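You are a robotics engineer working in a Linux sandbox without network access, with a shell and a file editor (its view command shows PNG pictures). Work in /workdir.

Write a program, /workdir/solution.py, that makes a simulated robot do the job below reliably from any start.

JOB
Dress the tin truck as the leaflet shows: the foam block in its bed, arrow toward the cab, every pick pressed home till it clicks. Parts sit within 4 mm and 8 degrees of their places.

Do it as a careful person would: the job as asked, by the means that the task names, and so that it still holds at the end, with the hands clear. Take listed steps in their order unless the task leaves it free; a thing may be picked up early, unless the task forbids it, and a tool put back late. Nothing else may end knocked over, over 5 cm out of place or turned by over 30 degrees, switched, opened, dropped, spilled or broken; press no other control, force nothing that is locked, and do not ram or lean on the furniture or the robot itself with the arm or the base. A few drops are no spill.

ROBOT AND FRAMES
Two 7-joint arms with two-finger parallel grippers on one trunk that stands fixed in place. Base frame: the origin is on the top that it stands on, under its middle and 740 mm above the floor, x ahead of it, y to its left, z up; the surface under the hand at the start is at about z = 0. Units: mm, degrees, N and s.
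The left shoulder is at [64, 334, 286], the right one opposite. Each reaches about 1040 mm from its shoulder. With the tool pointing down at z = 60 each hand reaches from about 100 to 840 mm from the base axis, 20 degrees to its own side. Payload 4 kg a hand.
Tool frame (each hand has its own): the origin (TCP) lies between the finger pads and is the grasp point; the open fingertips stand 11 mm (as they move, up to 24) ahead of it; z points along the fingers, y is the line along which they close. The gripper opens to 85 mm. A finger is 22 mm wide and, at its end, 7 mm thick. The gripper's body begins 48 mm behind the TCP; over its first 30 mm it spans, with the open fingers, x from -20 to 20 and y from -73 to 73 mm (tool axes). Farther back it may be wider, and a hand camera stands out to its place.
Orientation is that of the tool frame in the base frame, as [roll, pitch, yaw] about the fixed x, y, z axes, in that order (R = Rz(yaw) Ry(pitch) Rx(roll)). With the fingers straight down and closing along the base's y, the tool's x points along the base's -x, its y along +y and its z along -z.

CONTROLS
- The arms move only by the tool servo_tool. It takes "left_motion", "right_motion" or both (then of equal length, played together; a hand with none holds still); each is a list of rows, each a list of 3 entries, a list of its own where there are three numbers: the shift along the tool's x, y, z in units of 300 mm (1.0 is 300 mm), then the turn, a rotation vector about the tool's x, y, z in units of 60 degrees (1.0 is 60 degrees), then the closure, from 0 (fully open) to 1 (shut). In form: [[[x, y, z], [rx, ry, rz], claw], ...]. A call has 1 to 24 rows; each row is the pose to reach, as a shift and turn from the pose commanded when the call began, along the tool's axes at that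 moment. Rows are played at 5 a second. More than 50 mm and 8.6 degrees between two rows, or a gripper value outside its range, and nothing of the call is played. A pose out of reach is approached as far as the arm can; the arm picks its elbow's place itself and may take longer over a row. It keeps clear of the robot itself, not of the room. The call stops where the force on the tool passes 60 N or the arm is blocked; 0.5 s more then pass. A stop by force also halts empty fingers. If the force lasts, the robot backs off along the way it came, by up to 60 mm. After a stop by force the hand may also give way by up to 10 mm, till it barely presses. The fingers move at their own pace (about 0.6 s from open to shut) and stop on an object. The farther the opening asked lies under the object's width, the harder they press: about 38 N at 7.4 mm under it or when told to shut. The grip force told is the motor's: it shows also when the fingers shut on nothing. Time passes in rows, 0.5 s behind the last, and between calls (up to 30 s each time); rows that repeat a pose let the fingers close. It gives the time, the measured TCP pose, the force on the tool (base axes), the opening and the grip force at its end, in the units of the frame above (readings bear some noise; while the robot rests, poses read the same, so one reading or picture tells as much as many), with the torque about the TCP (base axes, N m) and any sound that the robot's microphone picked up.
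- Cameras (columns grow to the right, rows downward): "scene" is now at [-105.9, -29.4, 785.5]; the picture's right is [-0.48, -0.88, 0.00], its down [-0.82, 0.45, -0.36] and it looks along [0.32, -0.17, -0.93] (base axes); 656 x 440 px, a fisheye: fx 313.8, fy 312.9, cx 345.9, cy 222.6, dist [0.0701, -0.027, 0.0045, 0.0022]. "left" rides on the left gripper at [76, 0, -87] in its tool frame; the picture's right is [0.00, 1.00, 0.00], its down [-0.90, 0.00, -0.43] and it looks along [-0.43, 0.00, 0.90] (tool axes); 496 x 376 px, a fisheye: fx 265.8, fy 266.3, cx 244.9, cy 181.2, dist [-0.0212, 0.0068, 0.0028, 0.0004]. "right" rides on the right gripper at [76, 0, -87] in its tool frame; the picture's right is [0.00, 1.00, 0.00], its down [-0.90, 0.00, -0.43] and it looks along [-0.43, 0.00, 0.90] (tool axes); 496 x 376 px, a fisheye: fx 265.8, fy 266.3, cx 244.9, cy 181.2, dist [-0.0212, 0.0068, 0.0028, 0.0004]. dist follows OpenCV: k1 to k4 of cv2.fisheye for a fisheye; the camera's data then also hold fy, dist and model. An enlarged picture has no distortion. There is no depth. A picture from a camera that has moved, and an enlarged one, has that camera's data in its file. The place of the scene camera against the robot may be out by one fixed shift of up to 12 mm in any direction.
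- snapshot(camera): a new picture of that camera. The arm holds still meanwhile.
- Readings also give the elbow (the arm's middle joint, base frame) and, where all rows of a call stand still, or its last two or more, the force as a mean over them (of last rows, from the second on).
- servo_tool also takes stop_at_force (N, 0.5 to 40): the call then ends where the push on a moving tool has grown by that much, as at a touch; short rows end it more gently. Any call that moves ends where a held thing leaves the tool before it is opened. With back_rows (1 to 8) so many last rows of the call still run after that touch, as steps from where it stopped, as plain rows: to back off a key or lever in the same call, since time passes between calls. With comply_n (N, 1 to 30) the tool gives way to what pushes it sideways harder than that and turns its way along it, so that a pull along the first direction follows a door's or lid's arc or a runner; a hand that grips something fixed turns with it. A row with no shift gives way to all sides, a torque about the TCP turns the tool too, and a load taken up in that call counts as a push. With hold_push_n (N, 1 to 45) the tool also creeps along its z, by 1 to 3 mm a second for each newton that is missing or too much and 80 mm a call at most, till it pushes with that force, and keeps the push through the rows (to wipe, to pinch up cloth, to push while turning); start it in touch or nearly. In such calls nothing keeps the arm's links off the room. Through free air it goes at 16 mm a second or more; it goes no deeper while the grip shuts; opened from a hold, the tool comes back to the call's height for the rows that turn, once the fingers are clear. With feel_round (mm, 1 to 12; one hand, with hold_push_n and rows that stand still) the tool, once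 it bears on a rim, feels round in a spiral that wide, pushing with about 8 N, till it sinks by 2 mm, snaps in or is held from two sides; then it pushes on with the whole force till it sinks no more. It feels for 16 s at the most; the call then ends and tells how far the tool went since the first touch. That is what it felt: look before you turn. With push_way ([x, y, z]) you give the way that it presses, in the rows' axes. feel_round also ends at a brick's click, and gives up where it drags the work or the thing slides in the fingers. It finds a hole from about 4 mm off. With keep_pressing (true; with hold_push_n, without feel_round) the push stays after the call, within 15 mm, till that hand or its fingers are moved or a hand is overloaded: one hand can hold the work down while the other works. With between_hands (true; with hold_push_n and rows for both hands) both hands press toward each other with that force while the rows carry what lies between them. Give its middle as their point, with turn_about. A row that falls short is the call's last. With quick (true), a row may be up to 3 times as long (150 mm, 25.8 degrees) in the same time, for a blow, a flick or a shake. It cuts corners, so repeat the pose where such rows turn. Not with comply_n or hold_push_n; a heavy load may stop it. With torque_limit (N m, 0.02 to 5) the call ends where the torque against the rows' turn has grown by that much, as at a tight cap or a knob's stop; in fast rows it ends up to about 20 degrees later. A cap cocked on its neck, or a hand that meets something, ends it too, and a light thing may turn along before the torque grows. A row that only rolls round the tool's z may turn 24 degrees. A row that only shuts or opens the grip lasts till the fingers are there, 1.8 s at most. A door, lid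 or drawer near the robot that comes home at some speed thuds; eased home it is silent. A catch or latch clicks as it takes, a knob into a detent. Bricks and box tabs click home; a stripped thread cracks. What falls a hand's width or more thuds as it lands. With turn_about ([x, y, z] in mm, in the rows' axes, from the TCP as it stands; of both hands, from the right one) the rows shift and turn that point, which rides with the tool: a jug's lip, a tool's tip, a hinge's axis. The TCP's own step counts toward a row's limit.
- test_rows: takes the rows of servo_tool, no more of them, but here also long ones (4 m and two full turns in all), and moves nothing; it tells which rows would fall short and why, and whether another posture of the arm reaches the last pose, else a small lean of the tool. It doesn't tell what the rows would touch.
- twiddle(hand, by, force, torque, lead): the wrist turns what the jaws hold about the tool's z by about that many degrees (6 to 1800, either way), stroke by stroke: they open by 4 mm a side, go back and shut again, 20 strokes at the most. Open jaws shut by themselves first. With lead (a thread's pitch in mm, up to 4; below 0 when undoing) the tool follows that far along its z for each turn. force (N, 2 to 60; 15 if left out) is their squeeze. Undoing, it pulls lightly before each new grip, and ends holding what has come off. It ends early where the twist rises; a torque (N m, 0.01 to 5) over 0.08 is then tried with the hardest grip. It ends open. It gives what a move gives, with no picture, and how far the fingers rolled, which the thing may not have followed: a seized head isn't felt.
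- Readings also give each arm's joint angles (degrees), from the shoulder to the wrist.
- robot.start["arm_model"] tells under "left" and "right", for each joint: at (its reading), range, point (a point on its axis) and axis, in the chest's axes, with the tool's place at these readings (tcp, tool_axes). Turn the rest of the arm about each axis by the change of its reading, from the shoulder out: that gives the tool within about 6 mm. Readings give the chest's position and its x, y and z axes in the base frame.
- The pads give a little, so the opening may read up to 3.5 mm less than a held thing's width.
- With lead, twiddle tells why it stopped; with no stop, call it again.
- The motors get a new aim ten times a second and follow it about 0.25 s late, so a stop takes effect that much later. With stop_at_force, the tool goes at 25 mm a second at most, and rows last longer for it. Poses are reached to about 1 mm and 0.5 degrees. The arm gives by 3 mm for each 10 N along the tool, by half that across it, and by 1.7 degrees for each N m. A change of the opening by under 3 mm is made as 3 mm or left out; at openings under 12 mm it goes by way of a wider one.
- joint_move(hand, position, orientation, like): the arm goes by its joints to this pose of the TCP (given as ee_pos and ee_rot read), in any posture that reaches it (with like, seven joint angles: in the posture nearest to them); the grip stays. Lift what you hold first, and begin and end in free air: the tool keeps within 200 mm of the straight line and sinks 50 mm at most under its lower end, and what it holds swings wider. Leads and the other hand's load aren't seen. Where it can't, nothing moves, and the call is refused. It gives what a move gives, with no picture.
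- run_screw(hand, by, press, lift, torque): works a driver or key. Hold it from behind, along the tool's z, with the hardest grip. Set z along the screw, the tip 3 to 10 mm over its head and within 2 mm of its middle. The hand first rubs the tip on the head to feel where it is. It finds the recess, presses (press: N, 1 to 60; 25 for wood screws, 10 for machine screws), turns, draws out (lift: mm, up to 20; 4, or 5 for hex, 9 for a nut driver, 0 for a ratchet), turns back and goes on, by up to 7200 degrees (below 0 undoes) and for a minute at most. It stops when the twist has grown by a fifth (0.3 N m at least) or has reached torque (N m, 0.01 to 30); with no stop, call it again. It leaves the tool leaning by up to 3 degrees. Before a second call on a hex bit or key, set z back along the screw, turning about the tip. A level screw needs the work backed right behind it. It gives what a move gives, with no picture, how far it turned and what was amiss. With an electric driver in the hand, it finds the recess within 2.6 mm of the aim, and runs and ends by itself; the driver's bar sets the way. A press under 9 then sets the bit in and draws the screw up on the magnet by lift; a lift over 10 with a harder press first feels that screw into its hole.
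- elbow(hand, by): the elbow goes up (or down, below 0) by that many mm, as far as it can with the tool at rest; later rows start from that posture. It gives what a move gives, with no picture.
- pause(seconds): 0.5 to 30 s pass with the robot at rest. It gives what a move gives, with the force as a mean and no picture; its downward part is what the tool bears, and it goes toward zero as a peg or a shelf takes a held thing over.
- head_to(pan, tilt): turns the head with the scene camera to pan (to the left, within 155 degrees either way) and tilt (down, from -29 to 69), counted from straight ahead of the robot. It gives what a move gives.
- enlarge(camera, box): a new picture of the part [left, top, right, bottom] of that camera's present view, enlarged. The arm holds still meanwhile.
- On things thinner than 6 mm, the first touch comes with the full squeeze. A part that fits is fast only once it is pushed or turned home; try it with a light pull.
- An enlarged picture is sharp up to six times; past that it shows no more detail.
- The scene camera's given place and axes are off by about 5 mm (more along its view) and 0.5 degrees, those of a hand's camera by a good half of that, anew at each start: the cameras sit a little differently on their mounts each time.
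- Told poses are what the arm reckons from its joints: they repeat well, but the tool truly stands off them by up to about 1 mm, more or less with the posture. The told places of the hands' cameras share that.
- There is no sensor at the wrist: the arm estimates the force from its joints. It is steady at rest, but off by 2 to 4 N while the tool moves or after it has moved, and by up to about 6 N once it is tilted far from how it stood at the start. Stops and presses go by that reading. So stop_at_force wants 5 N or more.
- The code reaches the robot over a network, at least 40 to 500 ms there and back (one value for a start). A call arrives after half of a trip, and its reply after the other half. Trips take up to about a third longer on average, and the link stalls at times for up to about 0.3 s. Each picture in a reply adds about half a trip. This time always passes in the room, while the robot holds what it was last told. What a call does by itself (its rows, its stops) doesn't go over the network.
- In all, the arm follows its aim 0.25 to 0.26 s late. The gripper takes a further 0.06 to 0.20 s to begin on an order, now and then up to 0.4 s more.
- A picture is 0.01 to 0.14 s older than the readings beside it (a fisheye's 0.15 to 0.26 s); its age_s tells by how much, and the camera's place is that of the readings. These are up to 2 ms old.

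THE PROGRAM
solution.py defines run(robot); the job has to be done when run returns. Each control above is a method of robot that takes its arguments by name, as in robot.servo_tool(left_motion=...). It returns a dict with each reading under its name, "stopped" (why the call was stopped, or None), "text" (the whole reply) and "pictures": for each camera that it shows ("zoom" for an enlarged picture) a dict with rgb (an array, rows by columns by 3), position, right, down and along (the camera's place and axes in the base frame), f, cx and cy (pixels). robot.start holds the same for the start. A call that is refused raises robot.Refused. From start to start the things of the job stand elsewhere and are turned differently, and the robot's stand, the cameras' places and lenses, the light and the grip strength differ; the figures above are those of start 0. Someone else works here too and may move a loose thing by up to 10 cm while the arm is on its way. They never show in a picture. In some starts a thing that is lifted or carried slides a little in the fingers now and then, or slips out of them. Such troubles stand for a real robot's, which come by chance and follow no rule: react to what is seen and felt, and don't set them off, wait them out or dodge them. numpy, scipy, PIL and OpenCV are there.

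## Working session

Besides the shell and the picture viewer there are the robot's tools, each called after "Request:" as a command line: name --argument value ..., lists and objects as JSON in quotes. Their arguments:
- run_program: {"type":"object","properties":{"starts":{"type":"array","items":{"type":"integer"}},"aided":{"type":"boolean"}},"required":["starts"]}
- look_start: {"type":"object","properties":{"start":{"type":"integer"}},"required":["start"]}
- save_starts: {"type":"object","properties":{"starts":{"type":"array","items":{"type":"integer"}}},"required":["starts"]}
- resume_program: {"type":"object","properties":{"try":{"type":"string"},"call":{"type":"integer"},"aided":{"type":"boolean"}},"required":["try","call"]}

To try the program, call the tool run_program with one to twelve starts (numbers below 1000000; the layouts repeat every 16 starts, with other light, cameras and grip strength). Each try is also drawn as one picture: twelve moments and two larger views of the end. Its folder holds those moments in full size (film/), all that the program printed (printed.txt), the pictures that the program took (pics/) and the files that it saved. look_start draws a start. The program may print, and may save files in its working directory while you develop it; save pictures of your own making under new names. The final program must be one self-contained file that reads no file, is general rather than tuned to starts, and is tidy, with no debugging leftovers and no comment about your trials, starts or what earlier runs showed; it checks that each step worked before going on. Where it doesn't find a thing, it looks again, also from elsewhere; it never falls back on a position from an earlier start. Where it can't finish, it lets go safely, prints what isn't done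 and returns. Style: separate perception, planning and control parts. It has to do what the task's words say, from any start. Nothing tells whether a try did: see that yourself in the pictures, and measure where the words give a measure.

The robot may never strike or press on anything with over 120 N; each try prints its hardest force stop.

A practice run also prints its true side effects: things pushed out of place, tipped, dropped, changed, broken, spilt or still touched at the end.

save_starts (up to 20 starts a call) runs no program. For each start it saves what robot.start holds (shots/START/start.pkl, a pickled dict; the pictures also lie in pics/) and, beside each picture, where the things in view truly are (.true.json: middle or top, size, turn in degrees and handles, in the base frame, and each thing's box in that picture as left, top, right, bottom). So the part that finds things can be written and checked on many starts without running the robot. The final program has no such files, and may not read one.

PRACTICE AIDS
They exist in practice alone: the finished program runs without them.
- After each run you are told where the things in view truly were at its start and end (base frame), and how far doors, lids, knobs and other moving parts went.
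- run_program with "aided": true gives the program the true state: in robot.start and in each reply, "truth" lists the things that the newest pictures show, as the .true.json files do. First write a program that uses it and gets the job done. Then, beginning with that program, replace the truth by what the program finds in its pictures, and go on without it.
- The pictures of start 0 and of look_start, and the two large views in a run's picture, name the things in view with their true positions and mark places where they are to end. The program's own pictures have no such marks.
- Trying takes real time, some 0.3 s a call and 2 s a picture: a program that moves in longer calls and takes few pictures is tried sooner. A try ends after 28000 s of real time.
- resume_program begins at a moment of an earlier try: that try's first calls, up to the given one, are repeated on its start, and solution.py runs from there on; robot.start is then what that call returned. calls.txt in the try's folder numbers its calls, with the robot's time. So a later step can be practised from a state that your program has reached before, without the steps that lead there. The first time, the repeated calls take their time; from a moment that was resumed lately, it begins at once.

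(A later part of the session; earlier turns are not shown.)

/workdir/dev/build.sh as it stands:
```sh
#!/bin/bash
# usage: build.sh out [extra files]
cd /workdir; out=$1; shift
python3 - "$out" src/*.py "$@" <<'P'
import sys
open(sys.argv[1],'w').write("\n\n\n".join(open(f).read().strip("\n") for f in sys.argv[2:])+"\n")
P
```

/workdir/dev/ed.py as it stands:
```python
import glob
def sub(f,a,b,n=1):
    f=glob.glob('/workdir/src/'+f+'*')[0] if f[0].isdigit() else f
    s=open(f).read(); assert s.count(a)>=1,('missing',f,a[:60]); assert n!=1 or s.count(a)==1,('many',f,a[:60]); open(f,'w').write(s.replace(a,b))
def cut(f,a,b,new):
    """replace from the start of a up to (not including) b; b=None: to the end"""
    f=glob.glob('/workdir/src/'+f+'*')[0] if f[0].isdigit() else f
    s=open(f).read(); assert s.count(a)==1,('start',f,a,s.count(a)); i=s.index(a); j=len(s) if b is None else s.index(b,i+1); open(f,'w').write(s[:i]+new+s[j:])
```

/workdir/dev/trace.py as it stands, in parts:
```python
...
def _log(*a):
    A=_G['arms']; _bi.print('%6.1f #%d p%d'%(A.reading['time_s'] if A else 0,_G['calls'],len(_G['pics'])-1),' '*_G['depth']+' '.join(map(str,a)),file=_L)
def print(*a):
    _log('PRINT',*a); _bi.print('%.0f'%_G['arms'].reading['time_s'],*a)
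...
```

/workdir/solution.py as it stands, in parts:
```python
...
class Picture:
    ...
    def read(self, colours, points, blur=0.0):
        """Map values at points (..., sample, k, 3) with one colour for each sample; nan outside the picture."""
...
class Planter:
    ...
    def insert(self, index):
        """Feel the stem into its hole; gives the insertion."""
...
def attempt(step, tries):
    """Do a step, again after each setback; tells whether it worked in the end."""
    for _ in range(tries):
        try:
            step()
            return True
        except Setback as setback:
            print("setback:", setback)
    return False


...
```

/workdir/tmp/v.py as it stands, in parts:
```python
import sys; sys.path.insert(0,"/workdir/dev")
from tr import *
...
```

```bash
cd /workdir && cat src/00_head.py src/60_control.py src/62_moves.py dev/trace.py dev/lg.sh
```

```text
"""Dress the tin truck: the foam block goes into the bed, then twelve picks are pressed into it.

Parts: geometry, models of the robot and the things, perception, planning, control, and the job.
"""
import contextlib
import functools
from dataclasses import dataclass, field, replace

import cv2
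import numpy as np
from scipy.optimize import least_squares
from scipy.sparse.csgraph import dijkstra
from scipy.spatial.distance import cdist
from scipy.spatial.transform import Rotation

cv2.setNumThreads(1)


class Setback(Exception):
    """A step did not work; it may be tried again."""


class NoWay(Setback):
    """The planner found no way."""


class Lost(Setback):
    """A pick is not where it was thought to be."""

    def __init__(self, message, spot):
        super().__init__(message)
        self.spot = spot
# =============================================================================
# Control: the arms, the grippers and the cameras
# =============================================================================

class Arms:
    """Moves the robot and keeps its latest readings."""

    ROW_MM, ROW_DEGREES, ROWS_PER_CALL = 46.0, 8.0, 20

    def __init__(self, robot):
        self.robot, self.reading, self.sounds = robot, dict(robot.start), []
        self.claw = {hand: 0.0 for hand in HANDS}
        self.load = {hand: np.zeros((0, 4)) for hand in HANDS}    # what each hand carries, as balls
        self.cameras = {hand: Camera(hand) for hand in HANDS}
        self.lenses = {hand: Picture(robot.start["pictures"][hand], self.cameras[hand], None) for hand in HANDS}
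        self.mounts = {hand: inverse(self.tool(hand)) @ self.lenses[hand].told for hand in HANDS}

    def call(self, control, **arguments):
        try:
            reply = getattr(self.robot, control)(**arguments)
        except self.robot.Refused as refusal:
            raise NoWay(f"{control} was refused: {refusal}") from refusal
        self.reading.update(reply)
        if reply.get("heard"):
            self.sounds.append(str(reply["heard"]))
        return reply

    def has_heard(self, sound):
        return any(sound in heard for heard in self.sounds)

    def tool(self, hand):
        rotation = Rotation.from_euler("xyz", self.reading[hand + "_ee_rot"], degrees=True)
        return pose(rotation.as_matrix(), self.reading[hand + "_ee_pos"])

    def joints(self, hand):
        return np.array(self.reading[hand + "_joint angles"], float)

    def postures(self):
        return {hand: self.joints(hand) for hand in HANDS}

    def gap(self, hand):
        return float(self.reading[hand + "_finger_gap"])

    def force(self, hand):
        return np.array(self.reading[hand + "_wrist_force"], float)

    def balls(self, hand):
        """The gripper and its load, in the tool frame."""
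        return np.vstack([hand_balls(round(self.gap(hand))), self.load[hand]])

    def body(self, hand, loaded=True):
        """The arm and its gripper, in the base frame."""
        gripper = self.balls(hand) if loaded else hand_balls(round(self.gap(hand)))
        return np.vstack([arm_balls(hand, self.joints(hand))[1], place_balls(self.tool(hand), gripper)])

    def eye(self, hand):
        return (self.tool(hand) @ self.mounts[hand])[:3, 3]

    def play(self, hand, tools, **options):
        """One row for each tool pose. Tells whether the call was stopped."""
        steps = inverse(self.tool(hand)) @ np.asarray(tools)
        turns = Rotation.from_matrix(steps[:, :3, :3]).as_rotvec(degrees=True)
        rows = [[(step[:3, 3] / 300).tolist(), (vector / 60).tolist(), self.claw[hand]]
                for step, vector in zip(steps, turns)]
        return bool(self.call("servo_tool", **{hand + "_motion": rows}, **options)["stopped"])

    def follow(self, hand, way, row_mm=ROW_MM, **options):
        """Follow closely spaced tool poses. Tells whether the move was stopped."""
        distance, angle = apart(way[:-1], way[1:])
        progress = np.append(0, np.cumsum(np.maximum(distance / row_mm, angle / self.ROW_DEGREES)))
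        marks = np.linspace(0, progress[-1], int(progress[-1] * 1.08) + 2)[1:]
        rows = way[np.minimum(np.searchsorted(progress, marks), len(way) - 1)]
        rows[-1] = way[-1]
        for part in np.array_split(rows, -(-len(rows) // self.ROWS_PER_CALL)):
            if self.play(hand, part, **options):
                return True
            distance, angle = apart(self.tool(hand), part[-1])
            if distance > 12 or angle > 4:
                return True
        return False

    def slide(self, hand, *goals, row_mm=30.0, **options):
        """Go in straight lines through the poses. Tells whether the move was stopped."""
        corners = [self.tool(hand), *goals]
        way = np.vstack([between(a, b, np.linspace(0, 1, 400)) for a, b in zip(corners, corners[1:])])
        return self.follow(hand, way, row_mm, **options)

    def swing(self, hand, joints, tool=None, splits=3):
        """Move the joints evenly to a posture; in shorter legs if the robot refuses the whole."""
        goal = forward(hand, joints)[0] if tool is None else tool
        angles = Rotation.from_matrix(goal[:3, :3]).as_euler("xyz", degrees=True)
        try:
            reply = self.call("joint_move", hand=hand, position=goal[:3, 3].tolist(), orientation=angles.tolist(),
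                              like=joints.tolist())
        except NoWay:
            if not splits:
                raise
            self.swing(hand, (self.joints(hand) + joints) / 2, None, splits - 1)
            return self.swing(hand, joints, tool, splits - 1)
        if reply["stopped"] or np.abs(self.joints(hand) - joints).max() > 25:
            raise NoWay(f"the {hand} arm did not get to its goal")

    def travel(self, world, hand, goal):
        """Go to a tool pose by a free way."""
        *corners, last = plan_route(world, hand, self.joints(hand), posture(hand, goal), self.balls(hand))
        for corner in corners:
            self.swing(hand, corner)
        self.swing(hand, last, goal)

    def set_gap(self, hand, gap):
        """Drive the fingers to a gap; tells the gap at which they stop."""
        claw = float(np.clip(1 - gap / FULL_GAP, 0, 1))
        if claw != self.claw[hand]:
            self.claw[hand] = claw
            self.play(hand, [self.tool(hand)] * 2)
        return self.gap(hand)

    def picture(self, hand, box=None):
        """A picture from a hand's camera, or an enlarged part of it."""
        if box is None:
            data = self.call("snapshot", camera=hand)["pictures"][hand]
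        else:
            data = self.call("enlarge", camera=hand, box=[int(round(edge)) for edge in box])["pictures"]["zoom"]
        return Picture(data, self.cameras[hand], np.vstack([self.body(side, loaded=False) for side in HANDS]))

    def close_up(self, hand, points, margin):
        """An enlarged picture of some points and a margin round them."""
        lens = self.lenses[hand]
        corners = np.reshape(points, (-1, 1, 3)) + margin * np.vstack([np.eye(3), -np.eye(3)])
        pixels = np.clip(lens.project(corners.reshape(-1, 3), self.tool(hand) @ self.mounts[hand]), 0, lens.size)
        half = np.clip(np.ptp(pixels, axis=0).max(), 60, lens.size.min()) / 2
        middle = np.clip((pixels.min(0) + pixels.max(0)) / 2, half, lens.size - half)
        return self.picture(hand, [*(middle - half), *(middle + half)])
class Pilot:
    """Moves the two arms through the scene, out of each other's way."""

    def __init__(self, arms, scene):
        self.arms, self.scene = arms, scene
        self.used = []    # poses that were tried for the present step; another try should differ

    def world(self, hand):
        """What a hand must keep clear of, the other arm included."""
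        return self.scene.world().plus(other=self.arms.body(OTHER[hand]))

    def choose(self, hand, tools, costs, world=None, **options):
        world = self.scene.world() if world is None else world
        costs = costs + staleness(hand, tools, self.used)
        return best_pose(world, hand, self.arms.joints(hand), tools, costs, self.arms.balls(hand), **options)

    def park(self, hand):
        joints = self.arms.joints(hand)
        if np.abs(joints - PARKING[hand])[:6].max() > 3:
            parked = np.append(PARKING[hand][:6], np.clip(joints[6], -160, 160))
            self.arms.travel(self.world(hand), hand, forward(hand, parked)[0])

    def sweep(self, hand, tools):
        """The arm, the gripper and its load at some tool poses, as balls."""
        links = arm_balls(hand, posture(hand, tools))[1]
        return np.concatenate([links, place_balls(tools, self.arms.balls(hand))], 1).reshape(-1, 4)

    def crowds(self, hand, tools):
        return ball_room(self.sweep(hand, tools), self.arms.body(OTHER[hand])) < 40

    def go(self, hand, goal, later=()):
        """Bring a hand to a pose; the other arm is parked if it is in the way there or at the `later` poses."""
        self.used.append((hand, goal))
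        if not self.crowds(hand, np.array([goal, *later])):
            with contextlib.suppress(NoWay):
                return self.arms.travel(self.world(hand), hand, goal)
        try:
            self.park(OTHER[hand])
        except NoWay:
            self.park(hand)
            self.park(OTHER[hand])
        self.arms.travel(self.world(hand), hand, goal)

    def face(self, spot, eyes, costs, hands=HANDS):
        """Bring the camera that can do it best to one of the eyes, looking at `spot`; tells its hand."""
        tools, costs = looking_poses(spot, eyes), np.reshape(costs, (len(eyes), -1))
        for _ in range(3):
            choices = {hand: self.choose(hand, tools, costs, spot=spot) for hand in hands}
            choices = [(cost + 7 * self.crowds(hand, goal[None]), hand, goal)
                       for hand, (goal, cost) in choices.items() if goal is not None]
            if not choices:
                break
            _, hand, goal = min(choices, key=lambda choice: choice[0])
            try:
                self.go(hand, goal)
            except NoWay:
                costs = np.where(apart(tools, goal)[1] < 45, np.inf, costs)
                continue
            if ball_room(sight_balls(self.arms.eye(hand), spot), self.arms.body(OTHER[hand])) < 0:
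                self.park(OTHER[hand])
            return hand
        raise NoWay("no place to look from")
# ---- development tracer (not part of the final program)
import pickle as _pk, time as _tm, os as _os, resource as _rs, traceback as _tb, builtins as _bi
_L=open('log.txt','w',buffering=1); _G=dict(depth=0,pics=[],calls=0,truth=[],arms=None,job=None)
np.set_printoptions(precision=1,suppress=True,linewidth=200)
def _log(*a):
    A=_G['arms']; _bi.print('%6.1f #%d p%d'%(A.reading['time_s'] if A else 0,_G['calls'],len(_G['pics'])-1),' '*_G['depth']+' '.join(map(str,a)),file=_L)
def print(*a):
    _log('PRINT',*a); _bi.print('%.0f'%_G['arms'].reading['time_s'],*a)
def _err(p):
    tt=[t for t in _G['truth'] if p.kind.name in t['name'] and 'size' in t]
    if not tt: return ''
    L={CREAM:77,PINK:82}.get(p.kind,p.kind.top+p.kind.foot); mid=place(p.frame,(L/2-p.kind.foot)*Z)
    t=min(tt,key=lambda t:np.linalg.norm(t['centre']-mid))
    return ' err%s dt%.0f(t%d)'%(mid-t['centre'],angle_between(p.frame[:3,2],Z)-t['tilt'],t['tilt'])+(' dyaw%.0f'%((yaw_of(p.frame)-t['yaw']+90)%180-90) if p.kind.flat else '')
def _fmt(v):
    if isinstance(v,Pick): return '<%s %s ax%s s%.2f sp%.1f%s>'%(v.kind.name,v.middle.round(),(v.frame[:3,2]*100).round().astype(int),v.score,v.spread,_err(v))
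    if isinstance(v,Grip): return '<%s z%.0f lean%.0f bite%.1f op%d>'%(v.part,place(v.tool,(fingertip(v.width)-v.bite)*Z)[2],angle_between(-v.tool[:3,2],Z)*(1 if v.tool[2,0]<0 else -1),v.bite,v.opening)
    if isinstance(v,Taking): return '<%s %s c%.1f dep%s>'%(v.hand,_fmt(v.grip),v.cost,None if v.departure is None else v.departure[0].round())
    if isinstance(v,Insertion): return '<ins yaw%.0f short%d c%.1f>'%(yaw_of(v.frame),v.short,v.cost)
    if isinstance(v,Kind): return v.name
    if isinstance(v,np.ndarray) and v.shape==(4,4): return '[%s z%s x%s]'%(v[:3,3],(v[:3,2]*100).round().astype(int),(v[:3,0]*100).round().astype(int))
    if isinstance(v,(list,tuple)): return '('+','.join(filter(None,map(_fmt,v[:13])))+')'
    if isinstance(v,(str,int,bool,np.bool_)) or v is None: return str(v)
    if isinstance(v,float): return '%.2f'%v
    if isinstance(v,np.ndarray) and v.size<5: return str(v)
    return ''
def _wrap(owner,name,enter=True):
    f=getattr(owner,name) if owner else globals()[name]
    def g(*a,**k):
        if enter: _log(name,*filter(None,map(_fmt,a)))
        _G['depth']+=1; t=_tm.process_time()
        try: r=f(*a,**k)
        except Setback as e: _G['depth']-=1; _log('!!',name,e); raise
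        _G['depth']-=1
        if r is not None: _log('=',name,_fmt(r),'cpu%.0f'%(_tm.process_time()-t) if _tm.process_time()-t>3 else '')
        return r
    setattr(owner,name,g) if owner else globals().__setitem__(name,g)
_call=Arms.call; _MV=[]
def _c(self,control,**k):
    _G['arms']=self; h='left' if 'left_motion' in k or k.get('hand')=='left' else 'right'; j0,t0,T0=self.joints(h),self.reading['time_s'],self.tool(h)
    try: r=_call(self,control,**k)
    except Setback as e: _log('  refused',h[0],j0.round(),np.round(k.get('like',0)),self.joints(OTHER[h]).round(),str(e)[22:200]); raise
    _G['calls']+=1
    if control=='servo_tool' and not r['stopped']:
        rows=k[h+'_motion']; d,a=apart(self.tool(h),T0@nudge(np.append(np.multiply(rows[-1][0],300),np.multiply(rows[-1][1],60))))
        if d>14 or a>3: _log('  short',h[0],'%.0f %.0f'%(d,a),self.joints(h).round(),self.joints(OTHER[h]).round(),' '.join(l for l in r['text'].split('\n') if not l.startswith(('left_','right_','time','chest','head')))[:300])
    if control in('servo_tool','elbow','joint_move'): _MV.append((control,h,j0,T0,k.get(h+'_motion'),self.joints(h),r['time_s']-t0,r['stopped'],_G['calls'],self.joints(OTHER[h])))
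    for t in r.get('truth',[]):
        if 'size' in t: _G['truth']=[u for u in _G['truth'] if not(u['name']==t['name'] and (u['call']<_G['calls'] and (np.linalg.norm(np.subtract(u['centre'],t['centre']))<60 or _G['calls']-u['call']>0)))]+[dict(t,call=_G['calls'])]
    h='left' if 'left_motion' in k or k.get('hand')=='left' else 'right'
    if control=='joint_move' and (r['stopped'] or r.get('heard') or np.abs(self.joints(h)-k['like']).max()>6): _log(control,h,self.joints(h).round(),np.round(k['like']),r['stopped'],r.get('heard'))
    if control=='servo_tool' and (r['stopped'] or r.get('heard') or 'stop_at_force' in k or len(k[h+'_motion'])==2 and not np.any(np.abs(k[h+'_motion'][0][0])>1e-6)):
        _log('  .',h[0],np.array(r[h+'_ee_pos']),'F',np.array(r[h+'_wrist_force']),'gap',r[h+'_finger_gap'],r[h+'_grasp_force'],(r['stopped'] or '').replace('the force on the tool changed by as much as was asked','FORCE').split(';')[0][:110]+(str(self.joints(h).round()) if 'blocked' in str(r['stopped']) else ''),r.get('heard') or '')
    return r
Arms.call=_c
_pic=Arms.picture
def _p(self,hand,box=None):
    p=_pic(self,hand,box); p.index=len(_G['pics'])
    _G['pics'].append(dict(hand=hand,told=p.told,focal=p.focal,middle=p.middle,lens=p.lens,balls=p.robot_balls.astype('f4'),mount=p.camera.mount,grey=p.camera.grey,call=_G['calls'],truth=list(_G['truth']),tools={h:self.tool(h) for h in HANDS}))
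    return p
Arms.picture=_p
def _pack(p): return (SEARCH_ORDER.index(p.kind),p.frame,p.score,p.spread)
def _state(job):
    s=job.scene; P=job.planter.handler
    return dict(table=s.table,frames=dict(s.frames),loose=[_pack(p) for p in s.loose],home=list(s.home),loaded=s.loaded,call=_G['calls'],pic=len(_G['pics']),claw=dict(job.arms.claw),rolled=job.loader.rolled,
        cams={h:(c.mount,c.grey) for h,c in job.arms.cameras.items()},carrier=job.carrier,joints={h:job.arms.joints(h) for h in HANDS},held=None if P.hand is None else (P.hand,SEARCH_ORDER.index(P.kind),vars(P.grip)))
_ST=[]
def _save(): _pk.dump(dict(pics=_G['pics'],states=_ST,moves=_MV),open('t.pkl','wb'))
def _mark(owner,name):
    f=getattr(owner,name)
    def g(*a,**k):
        _ST.append(dict(_state(_G['job']),at=name)); _save(); return f(*a,**k)
    setattr(owner,name,g)
def _truthline(*names):
    _log('truth',[(t['name'][:9],t['centre'],t['yaw'],t['tilt']) for t in _G['truth'] if any(n in t['name'] for n in names)])
_ff=Lookout.follow_foam
def _f(self,hand):
    a=self.scene.frames['foam']; r=_ff(self,hand); b=self.scene.frames['foam']; _log('follow_foam',r,b[:3,3]-a[:3,3],'%.1f'%(yaw_of(b)-yaw_of(a)),b[:3,3]); _truthline('foam','tin truck'); return r
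Lookout.follow_foam=_f
for _o,_ns in ((Job,'look_round load_foam plant'),(Lookout,'survey calibrate look_at_bed look_at_foam search examine look_aslant'),(Loader,'take lower measure_grip roll'),(Handler,'take aim_again measure hand_over put_down'),(Planter,'make_room lay_aside show insert push_home press_round'),(Pilot,'park')):
    for _n in _ns.split(): _wrap(_o,_n)
for _o,_n in ((Planter,'best_taking'),(Scene,'find'),(None,'calibrate'),(None,'fit_truck'),(Loader,'foam_in_view')): _wrap(_o,_n,False)
for _o,_n in ((Job,'plant'),(Job,'load_foam'),(Handler,'measure'),(Handler,'aim_again'),(Lookout,'examine'),(Planter,'insert'),(Planter,'fetch'),(Planter,'regrip'),(Job,'clear_away')): _mark(_o,_n)
_fp=fit_pick
def fit_pick(kind,guess,pictures,screens,drift,handle=None,*a,**k):
    r=_fp(kind,guess,pictures,screens,drift,handle,*a,**k)
    if handle is not None: st=inverse(handle)@r.frame@inverse(_G['job'].planter.handler.held().frame)@handle; _log('inhand',_fmt(r),st[:3,3],Rotation.from_matrix(st[:3,:3]).as_rotvec(degrees=True))
    return r
def _restore(job,S):
    s=job.scene; s.table,s.frames,s.loaded=S['table'],S['frames'],S['loaded']; s.loose=[Pick(SEARCH_ORDER[k],*r) for k,*r in S['loose']]; s.home={i:LEAFLET[i][0] for i in S['home']}
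    job.carrier=S['carrier']; job.arms.claw=dict(S['claw'])
    for h,(m,g) in S['cams'].items(): job.arms.cameras[h].mount,job.arms.cameras[h].grey=m,g
    job.loader.rolled=S.get('rolled',0.)
    if S['held']: h,g=S['held'][0],Grip(**S['held'][2]); job.planter.handler.hold(h,Pick(SEARCH_ORDER[S['held'][1]],job.arms.tool(h)@inverse(g.tool)),g)
def _script(job): job.do()
def run(robot):
    job=_G['job']=Job(robot); _G['arms']=job.arms
    try: _script(job)
    except Exception: _log(_tb.format_exc()); _bi.print(_tb.format_exc()[-900:])
    _ST.append(dict(_state(job),at='end')); _save()
    _bi.print('home',len(job.scene.home),'t %.0f cpu %.0f mem %d pics %d'%(job.arms.reading['time_s'],_tm.process_time(),_rs.getrusage(0).ru_maxrss/1e3,len(_G['pics'])))
#!/bin/bash
# lg.sh START [from-regex] [n] : newest log of that start
f=$(ls -d /workdir/runs/*_start$1 | tail -1)/log.txt
if [ -z "$2" ]; then cat $f; else awk -v re="$2" -v n=${3:-60} '!s&&$0~re{s=1} s&&n-->0' $f; fi | cut -c1-${W:-230}
```

```bash
cd /workdir && cat src/70_looking.py src/72_foam.py src/46_scene.py
```

```text
# =============================================================================
# The job: looking
# =============================================================================

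ROUGH, FINE = 2.5, 0.7    # how far a camera may be off before and after its calibration


class Lookout:
    """Takes the pictures that keep the scene up to date."""

    def __init__(self, arms, scene, pilot):
        self.arms, self.scene, self.pilot = arms, scene, pilot

    def overview(self, spot, hands=HANDS, leans=(0, 10, 20, 30)):
        """A whole and an enlarged picture from high above a spot."""
        eyes = eyes_round(spot, leans, [SURVEY_HEIGHT])
        hand = self.pilot.face(spot, eyes, 0.2 * angle_between(eyes - spot, Z), hands)
        return [self.arms.picture(hand), self.arms.picture(hand, SURVEY_BOX)]

    def survey(self):
        """Find the large things, looking again from elsewhere while some are missing; gives the pictures."""
        pictures = []
        for offset in (0 * Z, np.array([-70.0, 90, 0])):
            for hand, x, y in SURVEY:
                with contextlib.suppress(Setback):
                    pictures += self.overview(np.array([x, y, 0]) + offset, [hand])
            for camera in self.arms.cameras.values():
                own = [picture for picture in pictures if picture.camera is camera and picture.lens is None]
                camera.grey = table_grey(own) if own else camera.grey
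            missing = self.scene.read_survey(pictures)
            if not missing:
                break
        if "truck" in missing or "foam" in missing:
            raise Setback("not found: " + ", ".join(missing))
        return pictures

    def foam_picture(self, hand, margin=22.0):
        return self.arms.close_up(hand, place(self.scene.frames["foam"], HOLES), margin)

    def look_at_foam(self, hands=HANDS):
        """Locate the foam by its rings from above; gives the picture and the rings."""
        scene, earlier = self.scene, []
        for _ in range(4):
            foam = scene.frames["foam"]
            spot = place(foam, 95 * Z)
            eyes = eyes_round(spot, (0, 12, 24), (240, 320))
            costs = (0.15 * angle_between(eyes - spot, Z) + 6 * sameness(spot, eyes, earlier, 20)
                     + 8 * hidden_share(scene.world(), eyes, place(foam, HOLES[scene.free_holes()] + Z)))
            picture = self.foam_picture(self.pilot.face(spot, eyes, costs, hands), 35)
            guesses = upright(np.array([0, -16, 16]), 0, 0) if scene.loaded else turn(Z, [0, 180])
            found = locate_foam(picture, foam @ guesses, scene.free_holes())
            if found:
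                scene.move_foam(found[0])
                return picture, found[1]
            earlier.append(picture.eye)
            self.find_foam_anew(hands)
        raise Setback("the foam's holes are not in sight")

    def find_foam_anew(self, hands):
        """Look from high above for a foam block, or a loaded truck, that is not where it was."""
        scene = self.scene
        if scene.loaded:
            self.find_truck_anew()
            scene.frames["foam"] = scene.bed()
            return
        foam = scene.frames["foam"]
        rough = find_foam(self.overview(foam[:3, 3] * (1, 1, 0), hands), foam[2, 3])
        if rough is not None:
            scene.frames["foam"] = rough

    def find_truck_anew(self):
        spots = place(self.scene.frames["truck"], np.outer([-150, 0, 150], X))
        truck = find_truck(sum((self.overview(spot) for spot in spots), []), self.scene.table)
        if truck is not None:
            self.scene.frames["truck"] = truck

    def calibrate(self, hand):
        """Calibrate a hand's camera on the foam."""
        sightings = [self.look_at_foam([hand])]
        turns = [self.arms.tool(hand)]
        while len(sightings) < 4 and len(turns) < 7:
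            foam = self.scene.frames["foam"]
            spot = place(foam, 95 * Z)
            eyes = eyes_round(spot, (15, 30, 42), (220, 300))
            turned = np.min([apart(looking_poses(spot, eyes), tool)[1] for tool in turns], 0)
            costs = (12 * hidden_share(self.scene.world(), eyes, place(foam, HOLES + Z))
                     + 6 * sameness(spot, eyes, [picture.eye for picture, _ in sightings], 50))
            self.pilot.face(spot, eyes, costs[:, None] + 0.1 * np.maximum(0, 75 - turned), [hand])
            turns.append(self.arms.tool(hand))
            picture = self.foam_picture(hand)
            rings = find_rings(picture, foam, 10)
            if len(rings) >= 6 and fit_foam(picture, rings, foam)[1] < 0.3:
                sightings.append((picture, rings))
        foam, miss = calibrate(sightings, self.scene.frames["foam"])
        if miss > 1.5:
            self.arms.cameras[hand].mount = np.eye(4)
            raise Setback("the views of the foam disagree")
        self.scene.move_foam(foam)

    def look_at_bed(self, hand):
        """Measure the truck's frame by the rim of its bed."""
        for _ in range(3):
            truck, pictures = self.scene.frames["truck"], []
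            spot = place(truck, BED_FLOOR * (1, 1, 0) + BED_RIM["height"] * Z)
            for side in (-1, 1):
                eyes = eyes_round(spot, (0, 10, 20), (230,))
                wanted = place(truck, (-15, 70 * side, 220)) + spot - truck[:3, 3]
                self.pilot.face(spot, eyes, 0.05 * np.linalg.norm(eyes - wanted, axis=1), [hand])
                pictures.append(self.arms.close_up(hand, spot + 80 * directions_round([90], 90), 45))
            truck, match = fit_truck(pictures, truck)
            if match > 0.06:
                self.scene.frames["truck"] = truck
                return
            self.find_truck_anew()
        raise Setback("the truck's bed is not in sight")

    def hideouts(self):
        """Spots at which picks escape the view from above, each with the way from which to look and its lean."""
        frames, spots = self.scene.frames, []
        for name, height, places in (("square rack", 90, [(0, 0, 0, 1), (0, 0, 1, -1)]),
                                     ("truck", 20, [(-217, 0, -1, 0), (217, 0, 1, 0)]),
                                     ("long rack", 80, [(-110, 0, -1, 1), (110, 0, 1, 1)]),
                                     ("truck", 20, [(x, 90 * side, 0, side) for side in (-1, 1) for x in (-110, 110)])):
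            spots += [(place(frames[name], (x, y, height)), frames[name][:3, :3] @ unit((dx, dy, 0)))
                      for x, y, dx, dy in places if name in frames]
        return spots

    def look_aslant(self, spot, side):
        eyes = eyes_round(spot, (35, 45, 55), (330, 420), 15)
        wanted = spot + 330 * unit(side + Z)
        costs = 0.08 * angle_between(eyes - spot, wanted - spot) + 8 * hidden_share(self.scene.fixtures(), eyes, spot[None])
        return self.arms.close_up(self.pilot.face(spot, eyes, costs), spot, 150)

    def search(self, kinds, pictures=(), near=None):
        """Look for picks until the kinds are all found: near a spot, from above, and then from the sides."""
        pictures, doubtful = list(pictures), []
        above = [np.array([x, y, 0.0]) for _, x, y in SURVEY] if not pictures else []
        if near is not None:
            above = [near * (1, 1, 0), *sorted(above, key=lambda spot: np.linalg.norm(spot - near))]
        looks = [(None, None)] * bool(pictures) + [(spot, None) for spot in above] + self.hideouts()
        for spot, side in looks:
            wanted, showing = [kind for kind in self.scene.missing() if kind in kinds], pictures
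            if not wanted:
                return
            if spot is not None:
                try:
                    fresh = self.overview(spot) if side is None else [self.look_aslant(spot, side)]
                except NoWay:
                    continue
                showing, pictures = fresh + clearest(pictures, spot, self.scene.fixtures(), 3), pictures + fresh
            found = self.scene.find(wanted, showing, ROUGH)
            self.scene.loose += [pick for pick in found if pick.score > SURE]
            doubtful += [pick for pick in found if pick.score <= SURE]
        for pick in distinct(doubtful, self.scene.loose):
            if pick.kind in self.scene.missing():
                self.scene.loose.append(pick)

    def examine(self, pick):
        """Measure a loose pick from several sides; gives it anew, with the pictures."""
        kind, pictures, hands, best = pick.kind, [], HANDS, pick
        for count in range(1, 6):
            eyes = eyes_round(best.middle, (0, 20, 35, 50, 62), (230, 350))
            costs = pick_view_costs(self.scene.lacking(pick).world(), best, eyes, [picture.eye for picture in pictures])
            hands = [self.pilot.face(best.middle, eyes, costs, hands)]
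            pictures.append(self.arms.close_up(hands[0], place(best.frame, [kind.tip, kind.top * Z]), 50))
            if count == 1:
                continue
            fits = [resting_pick(kind, best.frame, pictures, self.scene.fixtures(), FINE)]
            if fits[0].score < CLEAR:
                fits += self.scene.lacking(pick).find([kind], pictures, FINE)
            fit = max(fits, key=lambda fit: fit.score)
            best = fit if fit.score > LIKELY else best
            if fit.score > (CLEAR if count < 3 else SURE) and fit.spread < 2.5 or fit.score < UNSEEN:
                break
        self.scene.loose.remove(pick)
        if fit.score < LIKELY + 0.04:
            raise Lost(f"the {kind.name} is not where it was seen", pick.middle)
        fit.frame = shift(max(0, (fit.balls[:, 3] - fit.balls[:, 2]).max()) * Z) @ fit.frame
        self.scene.loose.append(fit)
        return fit, pictures

    def pick_picture(self, hand, pick, margin=28.0):
        return self.arms.close_up(hand, place(pick.frame, [pick.kind.tip, pick.kind.top * Z]), margin)

    def follow_foam(self, hand):
        """Correct the foam's frame by the rings that a hand's camera sees from where it is."""
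        foam, picture = self.scene.frames["foam"], self.foam_picture(hand, 15)
        for reach in (5, 13):
            rings = find_rings(picture, foam, reach, self.scene.free_holes())
            if rings:
                foam, miss = fit_foam(picture, rings, foam, (4, 4, 0.3, 0.1, 0.1, 0.6))
                if miss < 0.5:
                    self.scene.move_foam(foam)
                    return True
        return False
# =============================================================================
# The job: the foam block
# =============================================================================

RIDGE_GRIPS = np.array([shift(112 * Z) @ turn(Z, roll) @ turn(Y, lean) @ turn(X, 180)
                        for roll in (0, 180) for lean in (0, -12, 12)])
RIDGE_WIDTH, RIDGE_OPENING, RIDGE_SQUEEZE = 38, 62, 22
OVER_BED = np.array([-25.0, 0, 105])
FOAM_BALLS = np.vstack([grid(np.linspace(-66, 66, 7), np.linspace(-38.5, 38.5, 4), [15, 42, 70], [15]),
                        grid(np.linspace(-24, 66, 5), [0], [95], [18])])


class Loader:
    """Puts the foam into the truck's bed, and rolls the truck."""

    def __init__(self, arms, scene, pilot, lookout):
        self.arms, self.scene, self.pilot, self.lookout = arms, scene, pilot, lookout
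        self.rolled = 0.0    # how far the robot has pushed the truck forward

    def in_bed(self):
        distance, angle = apart(self.scene.frames["foam"], self.scene.bed())
        return distance < 4 and angle < 4

    def in_the_way(self):
        """The loose picks that the foam would touch on its way down into the bed."""
        way = place_balls(self.scene.bed() @ shift([OVER_BED, 100 * Z, 50 * Z]), FOAM_BALLS).reshape(-1, 4)
        return [pick for pick in self.scene.loose if pick.head[2] > 80 and ball_room(pick.balls, way) < 8]

    def choose_grip(self, hand):
        world, start = self.scene.world().without("foam"), self.arms.joints(hand)
        ends = np.array([self.scene.frames["foam"], self.scene.bed()])
        tools = shift(np.outer([0, 60, 130], Z)) @ (ends @ RIDGE_GRIPS[:, None])[:, :, None]
        good, joints = reachable(world, hand, tools)
        room = world.room(place_balls(tools, hand_balls(RIDGE_OPENING))).min((1, 2))
        costs = (effort(start, joints[:, 0, 2]) + effort(joints[:, 0, 2], joints[:, 1, 2]) + np.maximum(0, 15 - room)
                 + 0.3 * angle_between(RIDGE_GRIPS[:, :3, 2], -Z) + posture_cost(joints).max((1, 2))
                 + np.where(good.all((1, 2)) & (room > 1), 0, np.inf))
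        if not np.isfinite(costs.min()):
            raise NoWay("no way to carry the foam")
        return RIDGE_GRIPS[costs.argmin()]

    def foam_in_view(self, hand, foam, reach):
        """The foam's frame as the hand's camera sees it from near by, or None."""
        width = min(1.0, self.arms.gap(hand) / RIDGE_WIDTH)
        picture = self.arms.close_up(hand, place(squashed(foam, width), HOLES), 20)
        rings = find_rings(picture, squashed(foam, width), reach)
        if len(rings) < 4:
            return None
        foam, miss = fit_foam(picture, rings, foam, (20, 20, 5, 2, 10, 5), width)
        return foam if miss < 0.8 else None

    def take(self, hand):
        """Lift the foam by its ridge; gives the tool's pose in the foam's frame."""
        arms, grip = self.arms, self.choose_grip(hand)
        arms.set_gap(hand, RIDGE_OPENING)
        self.pilot.go(hand, self.scene.frames["foam"] @ grip @ shift(-70 * Z))
        foam = self.foam_in_view(hand, self.scene.frames["foam"], 10)
        if foam is None:
            raise Setback("the foam is not where it was seen")
        if arms.slide(hand, foam @ grip @ shift(-40 * Z)) or arms.slide(hand, foam @ grip, stop_at_force=12):
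            arms.slide(hand, foam @ grip @ shift(-70 * Z))
            raise Setback("the hand met something over the foam")
        grip = inverse(foam) @ arms.tool(hand)
        if not RIDGE_SQUEEZE + 1 < arms.set_gap(hand, RIDGE_SQUEEZE) < RIDGE_WIDTH + 3:
            self.let_go(hand)
            raise Setback("the fingers missed the foam's ridge")
        del self.scene.frames["foam"]
        arms.load[hand] = place_balls(inverse(grip), FOAM_BALLS)
        arms.slide(hand, shift(50 * Z) @ arms.tool(hand), row_mm=12)
        return grip

    def let_go(self, hand):
        self.arms.set_gap(hand, RIDGE_OPENING)
        self.arms.load[hand] = np.zeros((0, 4))
        self.arms.slide(hand, shift(70 * Z) @ self.arms.tool(hand))

    def measure_grip(self, hand, grip):
        tool = self.arms.tool(hand)
        foam = self.foam_in_view(hand, tool @ inverse(grip), 12) if self.arms.gap(hand) > RIDGE_SQUEEZE + 1 else None
        if foam is None:
            raise Setback("the foam has slipped")
        return inverse(foam) @ tool

    def lower(self, hand, grip):
        """Lower the foam into the bed, feeling for the rim."""
        arms, bed = self.arms, self.scene.bed()
        self.pilot.go(hand, bed @ shift(OVER_BED) @ grip)
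        for aside in (0 * X, -2 * X, 2 * X, -3 * Y, 3 * Y):
            grip = self.measure_grip(hand, grip)
            arms.slide(hand, bed @ shift(aside - 4 * X + 100 * Z) @ grip, bed @ shift(aside + 88 * Z) @ grip, row_mm=10)
            if not arms.slide(hand, bed @ shift(aside + 66 * Z) @ grip, row_mm=2, stop_at_force=7):
                arms.slide(hand, bed @ shift(8 * Z) @ grip, row_mm=5, stop_at_force=12)
                arms.slide(hand, bed @ shift(-3 * Z) @ grip, row_mm=2, stop_at_force=7)
                if (arms.tool(hand) @ inverse(grip))[2, 3] < bed[2, 3] + 12:
                    return
            arms.slide(hand, bed @ shift(aside + 100 * Z) @ grip, row_mm=10)
        raise Setback("the foam does not go into the bed")

    def load(self, hand):
        """One go at it. If that fails, the foam is set down where it was taken."""
        origin = self.scene.frames["foam"]
        grip = self.take(hand)
        try:
            self.lower(hand, grip)
        except Setback:
            if self.arms.gap(hand) > RIDGE_SQUEEZE + 1:
                self.pilot.go(hand, shift(50 * Z) @ origin @ grip)
                self.arms.slide(hand, shift(-3 * Z) @ origin @ grip, stop_at_force=7)
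            raise
        finally:
            self.scene.frames["foam"] = self.arms.tool(hand) @ inverse(grip)
            self.let_go(hand)

    def pusher(self, scene, distance):
        """The hand that can best push the truck that far, and its pose at the touch (None if neither can)."""
        choices = {hand: pushing_pose(scene, hand, self.arms.joints(hand), distance) for hand in HANDS}
        hand = min(HANDS, key=lambda hand: choices[hand][1])
        return hand, choices[hand][0]

    def may_roll(self, distance):
        """Whether the truck can be pushed that far, and back to its place afterwards."""
        back = -self.rolled - distance
        return (can_roll(self.scene, distance) and self.pusher(self.scene, distance)[1] is not None
                and (abs(back) < 30 or self.pusher(self.scene.rolled(distance), back)[1] is not None))

    def roll(self, distance):
        """Push the truck forward or back with the fingertips, and see where it stops."""
        arms, (hand, touch), before = self.arms, self.pusher(self.scene, distance), self.scene.frames["truck"]
        if touch is None:
            raise NoWay("no way to push the truck")
        start, end = (shift(way * before[:3, 0]) @ touch for way in (-np.sign(distance) * PUSH_RUN_UP, distance))
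        arms.set_gap(hand, 0)
        self.pilot.go(hand, start, [end])
        arms.slide(hand, end, row_mm=3, stop_at_force=10)
        pushed = (arms.tool(hand) - touch)[:3, 3] @ before[:3, 0]
        arms.slide(hand, shift(-np.sign(distance) * PUSH_RUN_UP * before[:3, 0]) @ arms.tool(hand))
        self.scene.frames = self.scene.rolled(pushed).frames
        try:
            self.lookout.look_at_foam()
        finally:
            self.rolled += place(inverse(before), self.scene.frames["truck"][:3, 3])[0]

    def roll_back(self):
        if abs(self.rolled) > 12:
            self.roll(-self.rolled)
        if abs(self.rolled) > 30:
            raise Setback("the truck is not back in its place")
# =============================================================================
# Perception: what is known about the table
# =============================================================================

BOXES = {"truck": TRUCK_BOXES, "easel": EASEL_BOXES, "foam": FOAM_BOXES,
         **{name: boxes for name, (boxes, _) in RACKS.items()}}
UNSURVEYED = np.array([(-300, 800, -1100, 400, 0, 270.0)])


@dataclass(eq=False)
class Scene:
    """The frames of the large things, the loose picks, and the picks that are home."""
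    table: np.ndarray = None
    frames: dict = field(default_factory=dict)
    loose: list = field(default_factory=list)
    home: dict = field(default_factory=dict)    # hole: kind
    loaded: bool = False                        # whether the foam is in the bed

    def read_survey(self, pictures):
        """Find the large things; gives the names of those that are still missing."""
        self.table = find_table(pictures)
        found = {"truck": find_truck(pictures, self.table), "foam": find_foam(pictures), "easel": find_easel(pictures),
                 **{name: find_rack(pictures, boxes[0]) for name, (boxes, _) in RACKS.items()}}
        self.frames.update({name: frame for name, frame in found.items() if frame is not None})
        return [name for name in BOXES if name not in self.frames]

    def bed(self):
        """Where the foam belongs."""
        return self.frames["truck"] @ shift(BED_FLOOR)

    def move_foam(self, foam):
        """Note a new place of the foam. The truck under it rolls along, but leaves its track only if it must."""
        if self.loaded:
            along, across, _ = place(inverse(self.bed()), foam[:3, 3])
            self.frames["truck"] = self.frames["truck"] @ shift(along * X)
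            if abs(across) > BED_PLAY + 2 or apart(self.bed(), foam)[1] > 5:
                self.frames["truck"] = upright(*place(foam, -BED_FLOOR)[:2], yaw_of(foam))
        self.frames["foam"] = foam

    def rolled(self, distance):
        """The scene as it would be with the loaded truck rolled forward."""
        step = shift(distance * self.frames["truck"][:3, 0])
        return replace(self, frames={**self.frames, **{name: step @ self.frames[name] for name in ("truck", "foam")}})

    def lacking(self, pick):
        """The scene as it would be without a loose pick."""
        return replace(self, loose=[other for other in self.loose if other is not pick])

    def hole(self, index):
        return self.frames["foam"] @ shift(HOLES[index])

    def free_holes(self):
        return [index for index in range(len(HOLES)) if index not in self.home]

    def missing(self):
        """The kinds of the picks that are neither home nor known to lie about."""
        kinds = [LEAFLET[index][0] for index in self.free_holes()]
        for pick in self.loose:
            if pick.kind in kinds:
                kinds.remove(pick.kind)
        return kinds

    def fixtures(self):
        """Everything but the arms and the loose picks."""
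        boxes = {name: (frame, BOXES[name]) for name, frame in self.frames.items()}
        balls = {"mast": HEAD_MAST, **{hand + " column": column_balls(hand) for hand in HANDS},
                 **{f"home {index}": place_balls(self.hole(index), kind.balls) for index, kind in self.home.items()}}
        return World(boxes if self.table is not None else {"unsurveyed": (np.eye(4), UNSURVEYED)}, balls)

    def world(self):
        return self.fixtures().plus(**{f"loose {k}": pick.balls for k, pick in enumerate(self.loose)})

    def seats(self):
        """The frames of all holes in which a loose pick may stand."""
        racks = [self.frames[name] @ shift(hole) for name, (_, holes) in RACKS.items() if name in self.frames
                 for hole in holes]
        return racks + [self.hole(index) @ shift(5 * Z) for index in self.free_holes() if self.loaded]

    def plausible(self, point):
        """Whether a part of a loose pick can be there."""
        return (over_table(self.table, *point[:2], -45)
                and self.fixtures().without(*RACKS).room(np.array([[*point, 0]]), table=False) > -3)

    def find(self, kinds, pictures, drift):
        return find_picks(kinds, pictures, self.fixtures(), self.seats(), self.plausible, drift, self.loose)
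```

```bash
cd /workdir && cat > tmp/e.py <<'E'
import sys; sys.path.insert(0,'/workdir/dev')
from ed import *
sub('80','''        except Setback as setback:
            print("setback:", setback)''','''        except (Setback, ValueError, LookupError, ArithmeticError) as setback:    # or a reckoning that came to nothing
            print("setback:", setback)''')
s=open('/workdir/dev/trace.py').read()
s=s.replace("""    _log('PRINT',*a);""","""    if len(a)>1 and isinstance(a[1],Exception) and not isinstance(a[1],Setback): _log(_tb.format_exc()); _bi.print('BUG',_tb.format_exc()[-400:])
    _log('PRINT',*a);""")
open('/workdir/dev/trace.py','w').write(s)
E
python tmp/e.py && dev/build.sh solution.py dev/trace.py && python -c "import solution; import numpy as np; print(np.linalg.LinAlgError.__mro__)"
```

```text
(<class 'numpy.linalg.LinAlgError'>, <class 'ValueError'>, <class 'Exception'>, <class 'BaseException'>, <class 'object'>)
```

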